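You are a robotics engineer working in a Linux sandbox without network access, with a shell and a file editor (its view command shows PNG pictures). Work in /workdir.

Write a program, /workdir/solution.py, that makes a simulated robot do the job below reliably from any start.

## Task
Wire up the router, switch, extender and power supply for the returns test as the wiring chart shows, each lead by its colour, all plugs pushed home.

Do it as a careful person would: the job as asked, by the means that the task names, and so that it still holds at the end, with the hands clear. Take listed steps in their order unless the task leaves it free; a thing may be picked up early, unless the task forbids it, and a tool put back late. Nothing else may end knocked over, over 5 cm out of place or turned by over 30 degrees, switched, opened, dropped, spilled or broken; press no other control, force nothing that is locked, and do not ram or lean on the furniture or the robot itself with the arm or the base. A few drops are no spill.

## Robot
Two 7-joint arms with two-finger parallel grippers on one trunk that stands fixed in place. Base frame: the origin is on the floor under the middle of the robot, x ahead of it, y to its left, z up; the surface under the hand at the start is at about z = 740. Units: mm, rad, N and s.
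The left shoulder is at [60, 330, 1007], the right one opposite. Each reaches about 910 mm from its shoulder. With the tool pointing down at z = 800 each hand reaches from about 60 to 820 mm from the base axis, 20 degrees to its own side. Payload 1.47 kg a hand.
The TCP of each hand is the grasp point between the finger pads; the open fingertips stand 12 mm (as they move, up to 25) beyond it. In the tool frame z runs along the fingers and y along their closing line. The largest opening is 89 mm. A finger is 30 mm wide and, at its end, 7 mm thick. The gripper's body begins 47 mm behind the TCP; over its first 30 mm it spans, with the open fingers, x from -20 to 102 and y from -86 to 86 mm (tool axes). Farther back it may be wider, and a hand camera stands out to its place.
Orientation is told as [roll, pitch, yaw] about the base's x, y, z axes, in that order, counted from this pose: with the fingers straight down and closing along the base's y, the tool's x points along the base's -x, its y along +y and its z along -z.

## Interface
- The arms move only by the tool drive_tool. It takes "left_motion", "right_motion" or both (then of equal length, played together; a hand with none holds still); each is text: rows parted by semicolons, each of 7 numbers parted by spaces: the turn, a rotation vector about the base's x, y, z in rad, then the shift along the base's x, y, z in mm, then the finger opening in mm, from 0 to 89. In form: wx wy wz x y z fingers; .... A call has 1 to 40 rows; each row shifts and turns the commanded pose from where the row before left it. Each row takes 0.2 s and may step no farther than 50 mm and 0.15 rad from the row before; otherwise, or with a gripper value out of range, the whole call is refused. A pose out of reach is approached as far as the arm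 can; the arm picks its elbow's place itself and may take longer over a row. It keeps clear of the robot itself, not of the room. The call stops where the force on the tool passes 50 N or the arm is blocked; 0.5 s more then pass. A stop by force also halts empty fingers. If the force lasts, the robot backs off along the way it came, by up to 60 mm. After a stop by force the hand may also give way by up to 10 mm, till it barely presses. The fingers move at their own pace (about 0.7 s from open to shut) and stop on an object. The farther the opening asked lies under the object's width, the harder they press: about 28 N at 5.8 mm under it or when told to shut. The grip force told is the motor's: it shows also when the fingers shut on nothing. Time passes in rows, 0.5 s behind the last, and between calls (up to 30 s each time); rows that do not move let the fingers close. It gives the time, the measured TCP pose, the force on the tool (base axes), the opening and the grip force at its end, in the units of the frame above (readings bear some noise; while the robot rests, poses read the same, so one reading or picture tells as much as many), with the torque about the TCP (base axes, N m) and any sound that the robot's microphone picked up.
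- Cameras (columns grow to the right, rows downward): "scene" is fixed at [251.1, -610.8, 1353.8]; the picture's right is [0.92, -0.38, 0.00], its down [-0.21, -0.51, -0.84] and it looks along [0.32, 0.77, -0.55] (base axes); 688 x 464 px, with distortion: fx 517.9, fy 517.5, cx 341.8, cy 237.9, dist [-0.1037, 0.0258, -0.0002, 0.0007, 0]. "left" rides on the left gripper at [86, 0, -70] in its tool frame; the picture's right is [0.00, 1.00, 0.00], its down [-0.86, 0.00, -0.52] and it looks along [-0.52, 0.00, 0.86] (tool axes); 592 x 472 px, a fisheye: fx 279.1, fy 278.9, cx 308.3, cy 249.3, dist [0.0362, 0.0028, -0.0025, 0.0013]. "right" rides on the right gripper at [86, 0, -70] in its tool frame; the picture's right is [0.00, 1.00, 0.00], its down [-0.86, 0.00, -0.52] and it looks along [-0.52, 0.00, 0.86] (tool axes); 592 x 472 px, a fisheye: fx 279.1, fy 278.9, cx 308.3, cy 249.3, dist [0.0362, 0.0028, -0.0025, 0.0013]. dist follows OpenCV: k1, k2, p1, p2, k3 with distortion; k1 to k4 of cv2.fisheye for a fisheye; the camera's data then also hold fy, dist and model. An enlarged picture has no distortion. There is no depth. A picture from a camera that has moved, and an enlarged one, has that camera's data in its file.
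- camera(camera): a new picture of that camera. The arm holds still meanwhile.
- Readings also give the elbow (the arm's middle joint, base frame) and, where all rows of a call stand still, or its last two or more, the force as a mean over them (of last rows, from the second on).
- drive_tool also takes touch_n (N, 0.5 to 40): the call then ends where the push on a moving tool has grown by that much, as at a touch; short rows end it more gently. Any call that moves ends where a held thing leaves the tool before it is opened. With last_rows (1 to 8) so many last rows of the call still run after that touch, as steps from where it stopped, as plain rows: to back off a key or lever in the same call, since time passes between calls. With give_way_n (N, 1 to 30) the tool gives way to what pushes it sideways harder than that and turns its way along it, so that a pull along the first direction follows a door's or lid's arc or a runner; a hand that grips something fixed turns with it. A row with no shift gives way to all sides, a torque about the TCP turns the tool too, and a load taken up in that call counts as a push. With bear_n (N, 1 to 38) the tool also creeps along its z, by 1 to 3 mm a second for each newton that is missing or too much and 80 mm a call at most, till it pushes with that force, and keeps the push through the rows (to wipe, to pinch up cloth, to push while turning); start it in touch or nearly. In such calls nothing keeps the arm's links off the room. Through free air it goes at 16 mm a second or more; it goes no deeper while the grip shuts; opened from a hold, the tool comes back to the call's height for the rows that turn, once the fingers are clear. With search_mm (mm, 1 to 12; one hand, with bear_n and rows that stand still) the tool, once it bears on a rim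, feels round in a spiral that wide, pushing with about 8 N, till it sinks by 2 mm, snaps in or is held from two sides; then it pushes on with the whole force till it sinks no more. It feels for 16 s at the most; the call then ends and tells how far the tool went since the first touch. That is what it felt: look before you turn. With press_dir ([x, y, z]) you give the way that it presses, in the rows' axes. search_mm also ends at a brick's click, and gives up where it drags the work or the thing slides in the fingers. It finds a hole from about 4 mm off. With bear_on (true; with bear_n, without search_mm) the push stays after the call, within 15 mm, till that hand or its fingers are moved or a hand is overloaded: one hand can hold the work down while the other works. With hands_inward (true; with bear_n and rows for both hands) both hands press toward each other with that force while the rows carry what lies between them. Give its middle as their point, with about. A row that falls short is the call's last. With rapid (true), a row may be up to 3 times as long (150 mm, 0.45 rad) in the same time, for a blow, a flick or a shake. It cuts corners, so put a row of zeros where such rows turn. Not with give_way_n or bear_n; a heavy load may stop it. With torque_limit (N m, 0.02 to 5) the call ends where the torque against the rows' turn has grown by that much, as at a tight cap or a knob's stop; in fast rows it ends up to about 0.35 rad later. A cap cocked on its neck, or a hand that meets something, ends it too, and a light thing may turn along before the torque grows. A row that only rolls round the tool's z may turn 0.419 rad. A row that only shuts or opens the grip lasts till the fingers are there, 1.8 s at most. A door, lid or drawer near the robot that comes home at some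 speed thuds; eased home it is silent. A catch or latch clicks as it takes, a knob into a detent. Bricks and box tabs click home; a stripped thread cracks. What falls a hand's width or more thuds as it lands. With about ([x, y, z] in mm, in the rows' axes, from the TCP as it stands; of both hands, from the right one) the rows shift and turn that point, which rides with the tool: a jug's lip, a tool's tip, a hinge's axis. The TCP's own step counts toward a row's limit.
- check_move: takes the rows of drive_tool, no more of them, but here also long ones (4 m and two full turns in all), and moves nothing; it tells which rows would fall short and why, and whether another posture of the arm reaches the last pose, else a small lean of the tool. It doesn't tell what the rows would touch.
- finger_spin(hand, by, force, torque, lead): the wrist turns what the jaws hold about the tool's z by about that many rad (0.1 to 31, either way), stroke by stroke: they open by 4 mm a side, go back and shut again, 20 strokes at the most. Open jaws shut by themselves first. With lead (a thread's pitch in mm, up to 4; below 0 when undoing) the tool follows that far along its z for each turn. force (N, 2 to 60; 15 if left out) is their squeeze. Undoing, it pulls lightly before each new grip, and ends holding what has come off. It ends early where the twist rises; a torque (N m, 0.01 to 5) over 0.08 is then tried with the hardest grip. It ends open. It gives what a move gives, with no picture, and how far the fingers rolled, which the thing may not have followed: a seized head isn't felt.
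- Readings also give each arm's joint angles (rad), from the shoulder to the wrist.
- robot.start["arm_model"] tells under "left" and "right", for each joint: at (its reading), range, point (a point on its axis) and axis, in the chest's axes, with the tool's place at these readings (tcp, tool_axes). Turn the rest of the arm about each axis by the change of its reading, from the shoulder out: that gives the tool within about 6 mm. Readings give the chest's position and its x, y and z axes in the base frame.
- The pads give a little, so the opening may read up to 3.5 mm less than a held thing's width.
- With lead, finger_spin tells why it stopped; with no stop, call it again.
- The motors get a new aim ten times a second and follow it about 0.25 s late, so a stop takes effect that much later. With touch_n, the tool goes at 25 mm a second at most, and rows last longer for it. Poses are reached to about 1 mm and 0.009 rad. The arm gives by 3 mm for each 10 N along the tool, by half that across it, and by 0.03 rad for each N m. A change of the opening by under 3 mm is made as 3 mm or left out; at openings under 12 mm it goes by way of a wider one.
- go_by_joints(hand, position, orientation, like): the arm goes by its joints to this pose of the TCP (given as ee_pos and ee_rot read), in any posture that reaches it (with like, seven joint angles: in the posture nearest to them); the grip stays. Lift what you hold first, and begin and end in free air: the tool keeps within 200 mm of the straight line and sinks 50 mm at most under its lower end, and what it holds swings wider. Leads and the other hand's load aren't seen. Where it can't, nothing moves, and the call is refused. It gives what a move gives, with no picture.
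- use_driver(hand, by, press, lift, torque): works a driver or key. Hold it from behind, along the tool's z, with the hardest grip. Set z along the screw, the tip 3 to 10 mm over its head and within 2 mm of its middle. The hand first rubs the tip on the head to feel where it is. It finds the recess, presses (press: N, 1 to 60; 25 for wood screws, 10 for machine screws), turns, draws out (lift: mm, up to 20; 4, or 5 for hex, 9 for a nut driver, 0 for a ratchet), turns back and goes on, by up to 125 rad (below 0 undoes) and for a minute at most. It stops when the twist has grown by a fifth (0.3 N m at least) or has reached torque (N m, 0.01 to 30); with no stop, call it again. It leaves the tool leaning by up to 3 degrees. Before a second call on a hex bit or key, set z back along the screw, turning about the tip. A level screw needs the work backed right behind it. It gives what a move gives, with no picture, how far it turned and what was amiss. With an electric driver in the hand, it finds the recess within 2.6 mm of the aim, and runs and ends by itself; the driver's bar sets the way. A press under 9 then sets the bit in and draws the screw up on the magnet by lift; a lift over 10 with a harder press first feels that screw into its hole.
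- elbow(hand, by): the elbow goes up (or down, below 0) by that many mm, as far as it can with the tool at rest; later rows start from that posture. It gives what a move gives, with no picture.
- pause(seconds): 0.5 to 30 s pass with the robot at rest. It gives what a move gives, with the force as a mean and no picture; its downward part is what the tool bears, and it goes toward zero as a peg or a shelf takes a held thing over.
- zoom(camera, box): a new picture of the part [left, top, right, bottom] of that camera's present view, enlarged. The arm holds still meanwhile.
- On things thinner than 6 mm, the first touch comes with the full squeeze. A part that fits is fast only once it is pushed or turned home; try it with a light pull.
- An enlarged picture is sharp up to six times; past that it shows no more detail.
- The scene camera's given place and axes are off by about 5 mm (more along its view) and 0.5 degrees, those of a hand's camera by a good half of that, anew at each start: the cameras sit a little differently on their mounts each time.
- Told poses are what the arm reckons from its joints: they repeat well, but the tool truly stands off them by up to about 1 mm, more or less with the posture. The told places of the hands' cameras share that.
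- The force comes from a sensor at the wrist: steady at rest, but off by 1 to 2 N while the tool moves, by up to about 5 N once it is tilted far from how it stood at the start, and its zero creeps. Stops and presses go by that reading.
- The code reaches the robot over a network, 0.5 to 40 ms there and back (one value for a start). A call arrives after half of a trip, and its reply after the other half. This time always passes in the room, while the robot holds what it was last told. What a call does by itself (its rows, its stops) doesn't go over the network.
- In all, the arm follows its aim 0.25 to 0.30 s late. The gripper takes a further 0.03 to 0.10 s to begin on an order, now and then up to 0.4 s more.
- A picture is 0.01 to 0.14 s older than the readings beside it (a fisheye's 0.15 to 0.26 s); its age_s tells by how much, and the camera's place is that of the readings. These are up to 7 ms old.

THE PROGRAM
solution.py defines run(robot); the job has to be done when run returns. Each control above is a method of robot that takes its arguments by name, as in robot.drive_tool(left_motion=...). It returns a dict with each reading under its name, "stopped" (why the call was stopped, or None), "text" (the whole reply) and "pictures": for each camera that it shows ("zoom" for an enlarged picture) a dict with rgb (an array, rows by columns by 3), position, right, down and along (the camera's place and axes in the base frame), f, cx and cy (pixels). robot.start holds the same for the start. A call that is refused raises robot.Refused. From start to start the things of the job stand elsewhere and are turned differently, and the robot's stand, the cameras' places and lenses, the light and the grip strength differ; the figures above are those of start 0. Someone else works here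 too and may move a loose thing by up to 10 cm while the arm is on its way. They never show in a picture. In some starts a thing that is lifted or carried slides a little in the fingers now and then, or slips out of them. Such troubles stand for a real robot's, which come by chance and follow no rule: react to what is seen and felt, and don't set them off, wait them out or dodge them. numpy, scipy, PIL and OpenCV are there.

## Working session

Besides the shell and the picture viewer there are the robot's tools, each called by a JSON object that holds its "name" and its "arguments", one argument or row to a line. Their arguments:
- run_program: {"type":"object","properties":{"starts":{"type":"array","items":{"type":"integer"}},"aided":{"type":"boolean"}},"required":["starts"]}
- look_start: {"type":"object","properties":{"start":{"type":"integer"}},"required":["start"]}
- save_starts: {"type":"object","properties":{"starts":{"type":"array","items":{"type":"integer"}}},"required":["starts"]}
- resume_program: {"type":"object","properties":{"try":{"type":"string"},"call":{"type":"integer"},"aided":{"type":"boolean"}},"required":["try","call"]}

Start 0 reads:
time_s: 0.0
left_ee_pos: [449.2, 288.7, 1037.1]
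left_ee_rot: [0.0, 0.0, 0.0]
left_contact_force: [0.0, 0.0, 0.0]
left_ft_torque: [0.0, 0.0, 0.0]
left_width: 88.8
left_grip_force: 0.0
left_joint angles: [1.243, -0.548, -0.908, 2.122, -0.429, 1.396, -2.649]
left_elbow: [59.3, 461.9, 1273.9]
right_ee_pos: [368.3, -133.9, 1094.3]
right_ee_rot: [0.0, 0.0, 0.0]
right_contact_force: [0.0, 0.0, 0.0]
right_ft_torque: [0.0, 0.0, 0.0]
right_width: 88.8
right_grip_force: 0.0
right_joint angles: [1.031, -0.41, -0.365, 2.047, -0.143, 1.482, -2.433]
right_elbow: [39.2, -400.9, 1294.9]
chest position: [0.1, -0.1, 1007.0]
chest axes: [[1.0, 0.0004, 0.0], [-0.0004, 1.0, 0.0], [0.0, 0.0, 1.0]]
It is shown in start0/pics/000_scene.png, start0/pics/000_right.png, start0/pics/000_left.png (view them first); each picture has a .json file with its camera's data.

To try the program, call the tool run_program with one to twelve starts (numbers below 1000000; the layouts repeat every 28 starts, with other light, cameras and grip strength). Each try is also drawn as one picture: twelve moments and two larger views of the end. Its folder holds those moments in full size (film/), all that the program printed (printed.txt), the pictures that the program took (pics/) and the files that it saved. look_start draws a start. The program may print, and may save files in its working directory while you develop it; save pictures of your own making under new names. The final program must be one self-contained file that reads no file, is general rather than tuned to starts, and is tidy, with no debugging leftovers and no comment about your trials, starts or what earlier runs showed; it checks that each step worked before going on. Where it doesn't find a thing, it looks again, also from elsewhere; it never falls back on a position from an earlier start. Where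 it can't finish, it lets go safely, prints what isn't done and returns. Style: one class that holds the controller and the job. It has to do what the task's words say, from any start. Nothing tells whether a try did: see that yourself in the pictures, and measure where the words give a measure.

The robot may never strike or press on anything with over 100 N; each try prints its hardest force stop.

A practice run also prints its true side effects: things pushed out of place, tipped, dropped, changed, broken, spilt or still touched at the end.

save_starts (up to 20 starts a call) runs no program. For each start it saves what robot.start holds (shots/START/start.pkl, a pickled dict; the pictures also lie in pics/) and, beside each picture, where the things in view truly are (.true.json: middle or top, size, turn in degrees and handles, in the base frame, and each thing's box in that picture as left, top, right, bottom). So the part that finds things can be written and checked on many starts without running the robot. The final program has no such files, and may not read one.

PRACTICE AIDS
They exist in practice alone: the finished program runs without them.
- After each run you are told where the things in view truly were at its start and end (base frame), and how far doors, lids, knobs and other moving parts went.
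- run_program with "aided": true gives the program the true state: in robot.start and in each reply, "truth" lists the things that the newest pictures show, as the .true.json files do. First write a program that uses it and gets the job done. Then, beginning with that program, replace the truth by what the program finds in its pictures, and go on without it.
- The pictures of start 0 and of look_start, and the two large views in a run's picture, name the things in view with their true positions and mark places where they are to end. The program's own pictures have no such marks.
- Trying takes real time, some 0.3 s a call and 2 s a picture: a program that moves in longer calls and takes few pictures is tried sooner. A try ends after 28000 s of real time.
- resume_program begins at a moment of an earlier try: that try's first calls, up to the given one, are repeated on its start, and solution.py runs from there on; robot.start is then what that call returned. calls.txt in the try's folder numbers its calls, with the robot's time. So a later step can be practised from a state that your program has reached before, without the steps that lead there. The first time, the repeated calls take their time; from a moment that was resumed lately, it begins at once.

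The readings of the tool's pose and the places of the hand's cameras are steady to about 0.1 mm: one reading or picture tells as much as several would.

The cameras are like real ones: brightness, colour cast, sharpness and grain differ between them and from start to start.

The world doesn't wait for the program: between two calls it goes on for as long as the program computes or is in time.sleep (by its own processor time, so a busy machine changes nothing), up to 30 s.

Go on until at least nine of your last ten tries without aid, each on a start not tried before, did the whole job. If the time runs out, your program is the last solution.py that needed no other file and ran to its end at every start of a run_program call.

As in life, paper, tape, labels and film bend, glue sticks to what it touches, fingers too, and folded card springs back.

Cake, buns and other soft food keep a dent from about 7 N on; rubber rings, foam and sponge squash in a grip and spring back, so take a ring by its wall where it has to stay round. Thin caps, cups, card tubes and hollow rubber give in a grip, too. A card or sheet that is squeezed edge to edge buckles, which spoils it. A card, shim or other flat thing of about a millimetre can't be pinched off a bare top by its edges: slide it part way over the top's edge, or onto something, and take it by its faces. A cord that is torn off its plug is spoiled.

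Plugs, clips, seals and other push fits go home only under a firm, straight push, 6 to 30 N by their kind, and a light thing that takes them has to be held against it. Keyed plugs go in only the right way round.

```bash
cd /workdir; ls -laR . | head -60; cat start0/pics/*.json; nproc; free -g; python3 -c "import cv2, numpy, scipy; print(cv2.__version__, numpy.__version__, scipy.__version__)"
```

```text
.:
total 16
drwxr-xr-x  4 agent agent 4096 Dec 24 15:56 .
drwxr-xr-x 22 root  root  4096 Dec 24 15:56 ..
drwxr-xr-x  2 agent agent 4096 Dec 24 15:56 pics
drwxr-xr-x  3 agent agent 4096 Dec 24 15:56 start0

./pics:
total 8
drwxr-xr-x 2 agent agent 4096 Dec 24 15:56 .
drwxr-xr-x 4 agent agent 4096 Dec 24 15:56 ..

./start0:
total 12
drwxr-xr-x 3 agent agent 4096 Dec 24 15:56 .
drwxr-xr-x 4 agent agent 4096 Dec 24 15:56 ..
drwxr-xr-x 2 agent agent 4096 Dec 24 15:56 pics

./start0/pics:
total 1256
drwxr-xr-x 2 agent agent   4096 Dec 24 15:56 .
drwxr-xr-x 3 agent agent   4096 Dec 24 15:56 ..
-rw-r--r-- 1 agent agent    269 Jan  1  1970 000_left.json
-rw-r--r-- 1 agent agent 342944 Jan  1  1970 000_left.png
-rw-r--r-- 1 agent agent    272 Jan  1  1970 000_right.json
-rw-r--r-- 1 agent agent 396384 Jan  1  1970 000_right.png
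-rw-r--r-- 1 agent agent    275 Jan  1  1970 000_scene.json
-rw-r--r-- 1 agent agent 520853 Jan  1  1970 000_scene.png
{"position": [363.1, 288.7, 1105.7], "right": [0.0005, 1.0, -0.0004], "down": [0.8554, -0.0003, 0.518], "along": [0.518, -0.0006, -0.8554], "f": 279.1, "cx": 308.3, "cy": 249.3, "fy": 278.9, "dist": [0.0362, 0.0028, -0.0025, 0.0013], "model": "fisheye", "age_s": 0.199}{"position": [281.0, -133.2, 1164.0], "right": [0.0009, 1.0, -0.0002], "down": [0.8557, -0.0007, 0.5174], "along": [0.5174, -0.0006, -0.8557], "f": 279.1, "cx": 308.3, "cy": 249.3, "fy": 278.9, "dist": [0.0362, 0.0028, -0.0025, 0.0013], "model": "fisheye", "age_s": 0.219}{"position": [251.1, -610.8, 1353.8], "right": [0.9241, -0.3822, 0.0], "down": [-0.2097, -0.5071, -0.836], "along": [0.3195, 0.7725, -0.5487], "f": 517.9, "cx": 341.8, "cy": 237.9, "fy": 517.5, "dist": [-0.1037, 0.0258, -0.0002, 0.0007, 0], "model": "radial", "age_s": 0.072}2
               total        used        free      shared  buff/cache   available
Mem:               3           0           3           0           0           3
Swap:              0           0           0
4.12.0 2.3.5 1.16.1
```

View /workdir/start0/pics/000_scene.png

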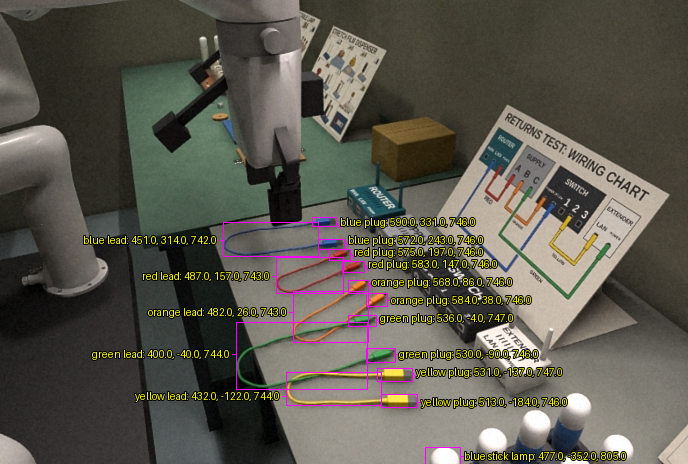

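View /workdir/start0/pics/000_right.png

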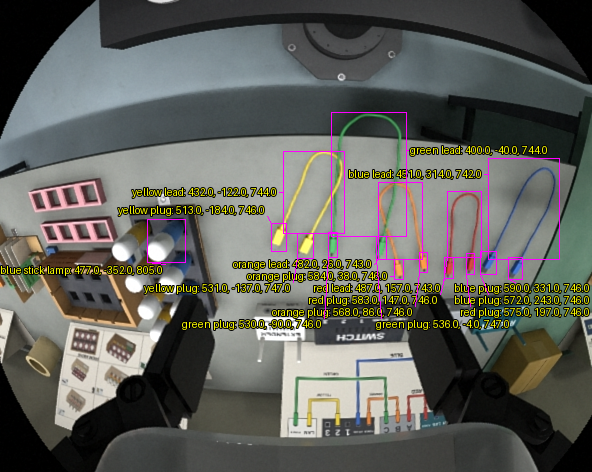

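View /workdir/start0/pics/000_left.png

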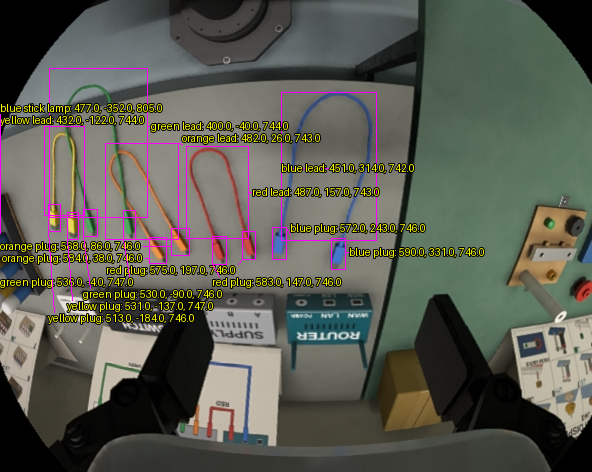

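{"name": "save_starts", "arguments": {
  "starts": [0,1,2,3,4,5,6,7,8,9,10,11,12,13,14,15,16,17,18,19]
}}

```text
shots/0: start.pkl, pics/000_scene.true.json, pics/000_right.true.json, pics/000_left.true.json
shots/1: start.pkl, pics/000_scene.true.json, pics/000_right.true.json, pics/000_left.true.json
shots/2: start.pkl, pics/000_scene.true.json, pics/000_right.true.json, pics/000_left.true.json
shots/3: start.pkl, pics/000_scene.true.json, pics/000_right.true.json, pics/000_left.true.json
shots/4: start.pkl, pics/000_scene.true.json, pics/000_right.true.json, pics/000_left.true.json
shots/5: start.pkl, pics/000_scene.true.json, pics/000_right.true.json, pics/000_left.true.json
shots/6: start.pkl, pics/000_scene.true.json, pics/000_right.true.json, pics/000_left.true.json
shots/7: start.pkl, pics/000_scene.true.json, pics/000_right.true.json, pics/000_left.true.json
shots/8: start.pkl, pics/000_scene.true.json, pics/000_right.true.json, pics/000_left.true.json
shots/9: start.pkl, pics/000_scene.true.json, pics/000_right.true.json, pics/000_left.true.json
shots/10: start.pkl, pics/000_scene.true.json, pics/000_right.true.json, pics/000_left.true.json
shots/11: start.pkl, pics/000_scene.true.json, pics/000_right.true.json, pics/000_left.true.json
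shots/12: start.pkl, pics/000_scene.true.json, pics/000_right.true.json, pics/000_left.true.json
shots/13: start.pkl, pics/000_scene.true.json, pics/000_right.true.json, pics/000_left.true.json
shots/14: start.pkl, pics/000_scene.true.json, pics/000_right.true.json, pics/000_left.true.json
shots/15: start.pkl, pics/000_scene.true.json, pics/000_right.true.json, pics/000_left.true.json
shots/16: start.pkl, pics/000_scene.true.json, pics/000_right.true.json, pics/000_left.true.json
shots/17: start.pkl, pics/000_scene.true.json, pics/000_right.true.json, pics/000_left.true.json
shots/18: start.pkl, pics/000_scene.true.json, pics/000_right.true.json, pics/000_left.true.json
shots/19: start.pkl, pics/000_scene.true.json, pics/000_right.true.json, pics/000_left.true.json
```

{"name": "look_start", "arguments": {
  "start": 1
}}

```text
time_s: 0.0
left_ee_pos: [454.2, 90.3, 1026.0]
left_ee_rot: [0.0, -0.002, 0.0]
left_contact_force: [0.0, 0.0, 0.0]
left_ft_torque: [0.0, 0.0, 0.0]
left_width: 88.9
left_grip_force: 0.0
left_joint angles: [0.489, -0.059, 0.056, 1.937, 0.002, 1.262, -2.597]
left_elbow: [90.2, 311.0, 1302.9]
right_ee_pos: [451.8, -223.1, 1087.9]
right_ee_rot: [0.0, 0.0, 0.002]
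right_contact_force: [0.0, 0.0, 0.0]
right_ft_torque: [0.0, 0.0, 0.0]
right_width: 88.9
right_grip_force: 0.0
right_joint angles: [1.742, -0.71, -1.025, 1.909, -0.592, 1.641, -2.34]
right_elbow: [132.9, -490.1, 1247.0]
chest position: [0.2, -0.1, 1007.1]
chest axes: [[1.0, 0.0004, 0.0], [-0.0004, 1.0, 0.0], [0.0, 0.0, 1.0]]
pictures: runs/002_start1/pics/000_scene.png, runs/002_start1/pics/000_right.png, runs/002_start1/pics/000_left.png
```

{"name": "save_starts", "arguments": {
  "starts": [20,21,22,23,24,25,26,27]
}}

```text
shots/20: start.pkl, pics/000_scene.true.json, pics/000_right.true.json, pics/000_left.true.json
shots/21: start.pkl, pics/000_scene.true.json, pics/000_right.true.json, pics/000_left.true.json
shots/22: start.pkl, pics/000_scene.true.json, pics/000_right.true.json, pics/000_left.true.json
shots/23: start.pkl, pics/000_scene.true.json, pics/000_right.true.json, pics/000_left.true.json
shots/24: start.pkl, pics/000_scene.true.json, pics/000_right.true.json, pics/000_left.true.json
shots/25: start.pkl, pics/000_scene.true.json, pics/000_right.true.json, pics/000_left.true.json
shots/26: start.pkl, pics/000_scene.true.json, pics/000_right.true.json, pics/000_left.true.json
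shots/27: start.pkl, pics/000_scene.true.json, pics/000_right.true.json, pics/000_left.true.json
```

```bash
cd /workdir; ls -R shots/0 runs; cat shots/0/pics/000_scene.true.json; echo; python3 -c "
import pickle
d=pickle.load(open('shots/0/start.pkl','rb'))
for k,v in d.items():
    if k=='pictures':
        for c,p in v.items(): print(c,{a:(b if a!='rgb' else b.shape) for a,b in p.items()})
    else: print(k,repr(v))
"
```

```text
runs:
002_start1

runs/002_start1:
pics

runs/002_start1/pics:
000_left.json
000_left.png
000_right.json
000_right.png
000_scene.json
000_scene.png

shots/0:
pics
start.pkl

shots/0/pics:
000_left.json
000_left.png
000_left.true.json
000_right.json
000_right.png
000_right.true.json
000_scene.json
000_scene.png
000_scene.true.json
{"time_s": 0.0, "things": [{"name": "blue lead", "centre": [451.0, 314.0, 742.0], "corners": [[367.0, 306.0, 742.0], [548.0, 248.0, 746.0], [566.0, 336.0, 746.0], [380.0, 358.0, 742.0]], "top_z": 746.0, "box": [223, 222, 318, 256]}, {"name": "blue plug", "centre": [590.0, 331.0, 746.0], "size": [15.0, 13.0, 53.0], "yaw": -102.0, "tilt": 90, "foot_top_z": [740.0, 753.0], "box": [312, 217, 336, 226]}, {"name": "blue plug", "centre": [572.0, 243.0, 746.0], "size": [15.0, 13.0, 53.0], "yaw": -102.0, "tilt": 90, "foot_top_z": [740.0, 753.0], "box": [318, 239, 344, 249]}, {"name": "red lead", "centre": [487.0, 157.0, 743.0], "corners": [[433.0, 166.0, 742.0], [442.0, 126.0, 742.0], [561.0, 144.0, 746.0], [552.0, 193.0, 746.0]], "top_z": 746.0, "box": [276, 257, 343, 293]}, {"name": "red plug", "centre": [575.0, 197.0, 746.0], "size": [12.0, 12.0, 50.0], "yaw": -80.0, "tilt": 90, "foot_top_z": [740.0, 752.0], "box": [329, 249, 350, 260]}, {"name": "red plug", "centre": [583.0, 147.0, 746.0], "size": [12.0, 12.0, 50.0], "yaw":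 -80.0, "tilt": 90, "foot_top_z": [740.0, 752.0], "box": [342, 261, 364, 272]}, {"name": "orange lead", "centre": [482.0, 26.0, 743.0], "corners": [[421.0, 23.0, 742.0], [436.0, -14.0, 742.0], [562.0, 30.0, 746.0], [547.0, 77.0, 746.0]], "top_z": 746.0, "box": [293, 291, 368, 342]}, {"name": "orange plug", "centre": [568.0, 86.0, 746.0], "size": [12.0, 12.0, 50.0], "yaw": -69.0, "tilt": 90, "foot_top_z": [740.0, 752.0], "box": [348, 280, 368, 293]}, {"name": "orange plug", "centre": [584.0, 38.0, 746.0], "size": [12.0, 12.0, 50.0], "yaw": -70.0, "tilt": 90, "foot_top_z": [740.0, 752.0], "box": [366, 293, 387, 306]}, {"name": "green lead", "centre": [400.0, -40.0, 744.0], "corners": [[324.0, -72.0, 745.0], [507.0, -90.0, 746.0], [513.0, -2.0, 747.0], [327.0, 1.0, 741.0]], "top_z": 747.0, "box": [236, 322, 367, 389]}, {"name": "green plug", "centre": [536.0, -4.0, 747.0], "size": [12.0, 12.0, 50.0], "yaw": -96.0, "tilt": 89, "foot_top_z": [740.0, 753.0], "box": [348, 315, 376, 326]}, {"name": "green plug", "centre": [530.0, -90.0, 746.0], "size": [12.0, 12.0, 50.0], "yaw": -92.0, "tilt": 90, "foot_top_z": [740.0, 752.0], "box": [366, 348, 395, 362]}, {"name": "yellow lead", "centre": [432.0, -122.0, 744.0], "corners": [[371.0, -115.0, 742.0], [491.0, -174.0, 746.0], [508.0, -127.0, 746.0], [384.0, -84.0, 743.0]], "top_z": 746.0, "box": [286, 372, 381, 405]}, {"name": "yellow plug", "centre": [531.0, -137.0, 747.0], "size": [15.0, 13.0, 53.0], "yaw": -113.0, "tilt": 90, "foot_top_z": [740.0, 753.0], "box": [377, 368, 412, 381]}, {"name": "yellow plug", "centre": [513.0, -184.0, 746.0], "size": [15.0, 13.0, 53.0], "yaw": -113.0, "tilt": 90, "foot_top_z": [740.0, 753.0], "box": [381, 394, 417, 407]}, {"name": "blue stick lamp", "centre": [477.0, -352.0, 805.0], "size": [32.0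, 32.0, 114.0], "yaw": -90.0, "tilt": 0, "foot_top_z": [748.0, 862.0], "box": [425, 447, 460, 487]}]}
stopped None
text 'time_s: 0.0\nleft_ee_pos: [449.2, 288.7, 1037.1]\nleft_ee_rot: [0.0, 0.0, 0.0]\nleft_contact_force: [0.0, 0.0, 0.0]\nleft_ft_torque: [0.0, 0.0, 0.0]\nleft_width: 88.8\nleft_grip_force: 0.0\nleft_joint angles: [1.243, -0.548, -0.908, 2.122, -0.429, 1.396, -2.649]\nleft_elbow: [59.3, 461.9, 1273.9]\nright_ee_pos: [368.3, -133.9, 1094.3]\nright_ee_rot: [0.0, 0.0, 0.0]\nright_contact_force: [0.0, 0.0, 0.0]\nright_ft_torque: [0.0, 0.0, 0.0]\nright_width: 88.8\nright_grip_force: 0.0\nright_joint angles: [1.031, -0.41, -0.365, 2.047, -0.143, 1.482, -2.433]\nright_elbow: [39.2, -400.9, 1294.9]\nchest position: [0.1, -0.1, 1007.0]\nchest axes: [[1.0, 0.0004, 0.0], [-0.0004, 1.0, 0.0], [0.0, 0.0, 1.0]]'
time_s 0.0
left_ee_pos [449.2, 288.7, 1037.1]
left_ee_rot [0.0, 0.0, 0.0]
left_contact_force [0.0, 0.0, 0.0]
left_ft_torque [0.0, 0.0, 0.0]
left_width 88.8
left_grip_force 0.0
left_joint angles [1.243, -0.548, -0.908, 2.122, -0.429, 1.396, -2.649]
left_elbow [59.3, 461.9, 1273.9]
right_ee_pos [368.3, -133.9, 1094.3]
right_ee_rot [0.0, 0.0, 0.0]
right_contact_force [0.0, 0.0, 0.0]
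right_ft_torque [0.0, 0.0, 0.0]
right_width 88.8
right_grip_force 0.0
right_joint angles [1.031, -0.41, -0.365, 2.047, -0.143, 1.482, -2.433]
right_elbow [39.2, -400.9, 1294.9]
chest position [0.1, -0.1, 1007.0]
chest axes [[1.0, 0.0004, 0.0], [-0.0004, 1.0, 0.0], [0.0, 0.0, 1.0]]
scene {'position': array([ 251.1, -610.8, 1353.8]), 'right': array([ 0.9241, -0.3822,  0.    ]), 'down': array([-0.2097, -0.5071, -0.836 ]), 'along': array([ 0.3195,  0.7725, -0.5487]), 'f': 517.9, 'cx': 341.8, 'cy': 237.9, 'fy': 517.5, 'dist': array([-0.1037,  0.0258, -0.0002,  0.0007,  0.    ]), 'model': 'radial', 'age_s': 0.072, 'rgb': (464, 688, 3)}
right {'position': array([ 281. , -133.2, 1164. ]), 'right': array([ 9.e-04,  1.e+00, -2.e-04]), 'down': array([ 8.557e-01, -7.000e-04,  5.174e-01]), 'along': array([ 5.174e-01, -6.000e-04, -8.557e-01]), 'f': 279.1, 'cx': 308.3, 'cy': 249.3, 'fy': 278.9, 'dist': array([ 0.0362,  0.0028, -0.0025,  0.0013]), 'model': 'fisheye', 'age_s': 0.219, 'rgb': (472, 592, 3)}
left {'position': array([ 363.1,  288.7, 1105.7]), 'right': array([ 5.e-04,  1.e+00, -4.e-04]), 'down': array([ 8.554e-01, -3.000e-04,  5.180e-01]), 'along': array([ 5.180e-01, -6.000e-04, -8.554e-01]), 'f': 279.1, 'cx': 308.3, 'cy': 249.3, 'fy': 278.9, 'dist': array([ 0.0362,  0.0028, -0.0025,  0.0013]), 'model': 'fisheye', 'age_s': 0.199, 'rgb': (472, 592, 3)}
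arm_model {'left': {'at': [1.24233, -0.54734, -0.90722, 2.1218, -0.4297, 1.39557, -2.64871], 'range': [[-3.05433, 3.05433], [-2.02458, 2.05949], [-3.05433, 3.05433], [-0.05236, 3.15905], [-3.05433, 3.05433], [-1.65806, 3.10669], [-3.05433, 3.05433]], 'point': [[60.0, 330.0, 0.0], [60.0, 330.0, 0.0], [10.8, 474.3, 250.2], [58.9, 461.5, 267.0], [382.1, 324.7, 276.8], [382.1, 324.7, 276.8], [449.1, 288.7, 179.9]], 'axis': [[0.0, 0.0, -1.0], [0.9466, 0.3225, 0.0], [0.1678, -0.4926, -0.8539], [0.3661, 0.8354, -0.4099], [-0.8677, 0.4656, 0.1739], [0.4729, 0.8811, 0.0003], [-0.0005, -0.0001, 1.0]], 'slides': [False, False, False, False, False, False, False], 'tcp': [449.2, 288.8, 30.1], 'tool_axes': [[-1.0, -0.0004, -0.0005], [-0.0004, 1.0, 0.0001], [0.0005, 0.0001, -1.0]]}, 'right': {'at': [1.03184, -0.41085, -0.3639, 2.04745, -0.14312, 1.48178, -2.43281], 'range': [[-3.05433, 3.05433], [-2.02458, 2.05949], [-3.05433, 3.05433], [-0.05236, 3.15905], [-3.05433, 3.05433], [-1.65806, 3.10669], [-3.05433, 3.05433]], 'point': [[60.0, -330.0, 0.0], [60.0, -330.0, 0.0], [-0.1, -430.4, 268.6], [39.0, -401.4, 288.2], [310.4, -183.4, 334.1], [310.4, -183.4, 334.1], [368.1, -133.9, 237.1]], 'axis': [[0.0, 0.0, 1.0], [-0.8582, 0.5133, 0.0], [-0.205, -0.3428, 0.9168], [-0.6345, 0.7598, 0.1422], [0.7563, 0.6482, -0.089], [-0.6508, 0.7593, 0.0002], [-0.0001, 0.0001, -1.0]], 'slides': [False, False, False, False, False, False, False], 'tcp': [368.1, -133.9, 87.3], 'tool_axes': [[-1.0, 0.0002, 0.0001], [0.0002, 1.0, 0.0001], [-0.0001, 0.0001, -1.0]]}}
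```

View /workdir/shots/0/pics/000_scene.png

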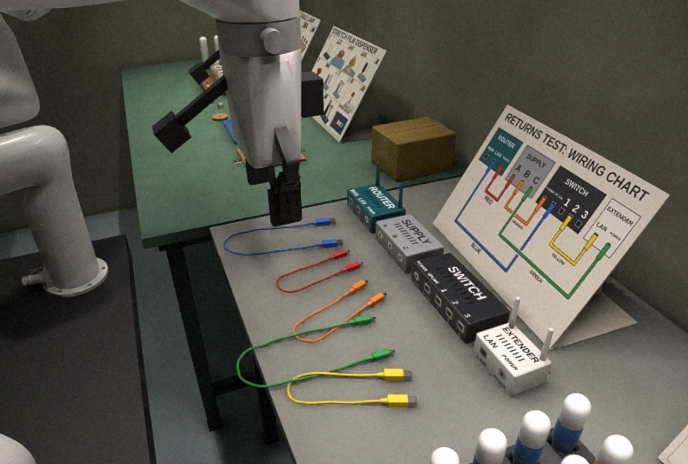

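```bash
cd /workdir; mkdir -p v; python3 -c "
import cv2,numpy as np
for g in range(0,28,6):
    ims=[cv2.imread(f'shots/{i}/pics/000_scene.png') for i in range(g,min(g+6,28))]
    for i,im in enumerate(ims): cv2.putText(im,str(g+i),(10,30),0,1,(0,255,255),2)
    while len(ims)<6: ims.append(ims[0]*0)
    cv2.imwrite(f'v/m{g}.png',np.vstack([np.hstack(ims[i:i+2]) for i in (0,2,4)]))
"
python3 -c "
import json
for i in range(28):
    seen={}
    for c in ('scene','left','right'):
        for t in json.load(open(f'/workdir/shots/{i}/pics/000_{c}.true.json'))['things']:
            seen[(t['name'],tuple(t['centre']))]=t
    print(i)
    for k,t in seen.items():
        if 'lead' not in k[0]: print('   ',t['name'],t['centre'],t.get('size'),t.get('yaw'),t.get('tilt'))
" | head -120
```

```text
0
    blue plug [590.0, 331.0, 746.0] [15.0, 13.0, 53.0] -102.0 90
    blue plug [572.0, 243.0, 746.0] [15.0, 13.0, 53.0] -102.0 90
    red plug [575.0, 197.0, 746.0] [12.0, 12.0, 50.0] -80.0 90
    red plug [583.0, 147.0, 746.0] [12.0, 12.0, 50.0] -80.0 90
    orange plug [568.0, 86.0, 746.0] [12.0, 12.0, 50.0] -69.0 90
    orange plug [584.0, 38.0, 746.0] [12.0, 12.0, 50.0] -70.0 90
    green plug [536.0, -4.0, 747.0] [12.0, 12.0, 50.0] -96.0 89
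    green plug [530.0, -90.0, 746.0] [12.0, 12.0, 50.0] -92.0 90
    yellow plug [531.0, -137.0, 747.0] [15.0, 13.0, 53.0] -113.0 90
    yellow plug [513.0, -184.0, 746.0] [15.0, 13.0, 53.0] -113.0 90
    blue stick lamp [477.0, -352.0, 805.0] [32.0, 32.0, 114.0] -90.0 0
1
    blue plug [613.0, 195.0, 746.0] [15.0, 13.0, 53.0] -111.0 90
    blue plug [580.0, 111.0, 746.0] [15.0, 13.0, 53.0] -111.0 90
    red plug [617.0, 50.0, 746.0] [12.0, 12.0, 50.0] -100.0 90
    red plug [608.0, 1.0, 746.0] [12.0, 12.0, 50.0] -100.0 90
    orange plug [580.0, -76.0, 746.0] [12.0, 12.0, 50.0] -103.0 90
    orange plug [569.0, -125.0, 746.0] [12.0, 12.0, 50.0] -103.0 90
    green plug [564.0, -160.0, 746.0] [12.0, 12.0, 50.0] -89.0 90
    green plug [566.0, -250.0, 746.0] [12.0, 12.0, 50.0] -89.0 90
    yellow plug [537.0, -311.0, 746.0] [15.0, 13.0, 53.0] -103.0 90
    yellow plug [526.0, -360.0, 746.0] [15.0, 13.0, 53.0] -103.0 90
    blue stick lamp [477.0, -502.0, 805.0] [32.0, 32.0, 114.0] -90.0 0
2
    blue plug [657.0, 339.0, 746.0] [15.0, 13.0, 53.0] -98.0 90
    blue plug [644.0, 249.0, 746.0] [15.0, 13.0, 53.0] -98.0 90
    red plug [620.0, 163.0, 746.0] [12.0, 12.0, 50.0] -84.0 90
    red plug [625.0, 113.0, 746.0] [12.0, 12.0, 50.0] -84.0 90
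    orange plug [641.0, 27.0, 746.0] [12.0, 12.0, 50.0] -55.0 90
    orange plug [669.0, -14.0, 746.0] [12.0, 12.0, 50.0] -55.0 90
    green plug [557.0, -28.0, 746.0] [12.0, 12.0, 50.0] -88.0 90
    green plug [560.0, -117.0, 746.0] [12.0, 12.0, 50.0] -88.0 90
    yellow plug [606.0, -201.0, 746.0] [15.0, 13.0, 53.0] -101.0 90
    yellow plug [597.0, -250.0, 746.0] [15.0, 13.0, 53.0] -101.0 90
    blue stick lamp [527.0, -402.0, 805.0] [32.0, 32.0, 114.0] -90.0 0
3
    blue plug [639.0, 258.0, 746.0] [15.0, 13.0, 53.0] -93.0 90
    blue plug [634.0, 168.0, 746.0] [15.0, 13.0, 53.0] -93.0 90
    red plug [629.0, 113.0, 746.0] [12.0, 12.0, 50.0] -56.0 90
    red plug [657.0, 72.0, 746.0] [12.0, 12.0, 50.0] -55.0 90
    orange plug [607.0, 14.0, 746.0] [12.0, 12.0, 50.0] -96.0 90
    orange plug [602.0, -36.0, 746.0] [12.0, 12.0, 50.0] -96.0 90
    green plug [582.0, -86.0, 746.0] [12.0, 12.0, 50.0] -81.0 90
    green plug [590.0, -176.0, 748.0] [12.0, 12.0, 50.0] -81.0 87
    yellow plug [673.0, -254.0, 746.0] [15.0, 13.0, 53.0] -125.0 90
    yellow plug [645.0, -295.0, 746.0] [15.0, 13.0, 53.0] -125.0 90
    blue stick lamp [527.0, -452.0, 805.0] [32.0, 32.0, 114.0] -90.0 0
4
    blue plug [620.0, 317.0, 746.0] [15.0, 13.0, 53.0] -96.0 90
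    blue plug [610.0, 228.0, 746.0] [15.0, 13.0, 53.0] -96.0 90
    red plug [676.0, 178.0, 746.0] [12.0, 12.0, 50.0] -101.0 90
    red plug [666.0, 129.0, 746.0] [12.0, 12.0, 50.0] -101.0 90
    orange plug [617.0, 36.0, 746.0] [12.0, 12.0, 50.0] -93.0 90
    orange plug [615.0, -14.0, 746.0] [12.0, 12.0, 50.0] -93.0 90
    green plug [597.0, -70.0, 746.0] [12.0, 12.0, 50.0] -67.0 90
    green plug [633.0, -152.0, 746.0] [12.0, 12.0, 50.0] -68.0 90
    yellow plug [602.0, -230.0, 747.0] [15.0, 13.0, 53.0] -121.0 88
    yellow plug [576.0, -272.0, 746.0] [15.0, 13.0, 53.0] -119.0 90
    blue stick lamp [527.0, -402.0, 805.0] [32.0, 32.0, 114.0] -90.0 0
5
    blue plug [611.0, 210.0, 746.0] [15.0, 13.0, 53.0] -87.0 90
    blue plug [616.0, 121.0, 746.0] [15.0, 13.0, 53.0] -87.0 90
    red plug [567.0, 31.0, 746.0] [12.0, 12.0, 50.0] -91.0 90
    red plug [566.0, -19.0, 746.0] [12.0, 12.0, 50.0] -91.0 90
    orange plug [564.0, -76.0, 746.0] [12.0, 12.0, 50.0] -58.0 90
    orange plug [591.0, -118.0, 746.0] [12.0, 12.0, 50.0] -59.0 90
    green plug [589.0, -182.0, 746.0] [12.0, 12.0, 50.0] -83.0 90
    green plug [597.0, -269.0, 746.0] [12.0, 12.0, 50.0] -81.0 90
    yellow plug [583.0, -325.0, 747.0] [15.0, 13.0, 53.0] -117.0 89
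    yellow plug [564.0, -370.0, 746.0] [15.0, 13.0, 53.0] -115.0 90
    blue stick lamp [477.0, -502.0, 805.0] [32.0, 32.0, 114.0] -90.0 0
6
    blue plug [650.0, 201.0, 746.0] [15.0, 13.0, 53.0] -122.0 90
    blue plug [603.0, 125.0, 746.0] [15.0, 13.0, 53.0] -122.0 90
    red plug [639.0, 49.0, 746.0] [12.0, 12.0, 50.0] -80.0 90
    red plug [648.0, 0.0, 746.0] [12.0, 12.0, 50.0] -80.0 90
    orange plug [624.0, -64.0, 746.0] [12.0, 12.0, 50.0] -98.0 90
    orange plug [617.0, -114.0, 746.0] [12.0, 12.0, 50.0] -98.0 90
    green plug [613.0, -180.0, 746.0] [12.0, 12.0, 50.0] -92.0 90
    green plug [611.0, -270.0, 746.0] [12.0, 12.0, 50.0] -92.0 90
    yellow plug [598.0, -301.0, 746.0] [15.0, 13.0, 53.0] -90.0 90
    yellow plug [598.0, -351.0, 746.0] [15.0, 13.0, 53.0] -90.0 90
    blue stick lamp [527.0, -502.0, 805.0] [32.0, 32.0, 114.0] -90.0 0
7
    blue plug [662.0, 251.0, 746.0] [15.0, 13.0, 53.0] -83.0 90
    blue plug [672.0, 161.0, 746.0] [15.0, 13.0, 53.0] -83.0 90
    red plug [624.0, 86.0, 746.0] [12.0, 12.0, 50.0] -109.0 90
    red plug [608.0, 39.0, 746.0] [12.0, 12.0, 50.0] -109.0 90
    orange plug [640.0, -12.0, 746.0] [12.0, 12.0, 50.0] -78.0 90
    orange plug [651.0, -61.0, 746.0] [12.0, 12.0, 50.0] -78.0 90
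    green plug [545.0, -20.0, 747.0] [12.0, 12.0, 50.0] -106.0 88
    green plug [520.0, -106.0, 746.0] [12.0, 12.0, 50.0] -106.0 90
    yellow plug [626.0, -229.0, 746.0] [15.0, 13.0, 53.0] -87.0 90
    yellow plug [629.0, -279.0, 746.0] [15.0, 13.0, 53.0] -87.0 90
    blue stick lamp [527.0, -452.0, 805.0] [32.0, 32.0, 114.0] -90.0 0
8
    blue plug [523.0, 282.0, 746.0] [15.0, 13.0, 53.0] -83.0 90
    blue plug [535.0, 193.0, 746.0] [15.0, 13.0, 53.0] -83.0 90
    red plug [608.0, 171.0, 746.0] [12.0, 12.0, 50.0] -108.0 90
    red plug [592.0, 123.0, 746.0] [12.0, 12.0, 50.0] -108.0 90
    orange plug [604.0, 42.0, 746.0] [12.0, 12.0, 50.0] -115.0 90
    orange plug [583.0, -4.0, 746.0] [12.0, 12.0, 50.0] -115.0 90
    green plug [579.0, -90.0, 746.0] [12.0, 12.0, 50.0] -63.0 90
    green plug [620.0, -171.0, 746.0] [12.0, 12.0, 50.0] -63.0 90
    yellow plug [606.0, -253.0, 746.0] [15.0, 13.0, 53.0] -90.0 90
    yellow plug [606.0, -303.0, 746.0] [15.0, 13.0, 53.0] -90.0 90
    blue stick lamp [477.0, -402.0, 805.0] [32.0, 32.0, 114.0] -90.0 0
9
    blue plug [555.0, 348.0, 746.0] [15.0, 13.0, 53.0] -85.0 90
    blue plug [561.0, 258.0, 746.0] [15.0, 13.0, 53.0] -91.0 90
    red plug [596.0, 202.0, 746.0] [12.0, 12.0, 50.0] -109.0 90
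    red plug [577.0, 155.0, 746.0] [12.0, 12.0, 50.0] -110.0 90
    orange plug [569.0, 113.0, 746.0] [12.0, 12.0, 50.0] -83.0 90
    orange plug [575.0, 63.0, 746.0] [12.0, 12.0, 50.0] -83.0 90
    green plug [556.0, -19.0, 746.0] [12.0, 12.0, 50.0] -99.0 90
    green plug [542.0, -108.0, 746.0] [12.0, 12.0, 50.0] -99.0 90
    yellow plug [558.0, -187.0, 746.0] [15.0, 13.0, 53.0] -119.0 90
    yellow plug [534.0, -231.0, 746.0] [15.0, 13.0, 53.0] -119.0 90
    blue stick lamp [477.0, -352.0, 805.0] [32.0, 32.0, 114.0] -90.0 0Traceback (most recent call last):
  File "<string>", line 10, in <module>
    if 'lead' not in k[0]: print('   ',t['name'],t['centre'],t.get('size'),t.get('yaw'),t.get('tilt'))
                           ~~~~~^^^^^^^^^^^^^^^^^^^^^^^^^^^^^^^^^^^^^^^^^^^^^^^^^^^^^^^^^^^^^^^^^^^^^^
BrokenPipeError: [Errno 32] Broken pipe
```

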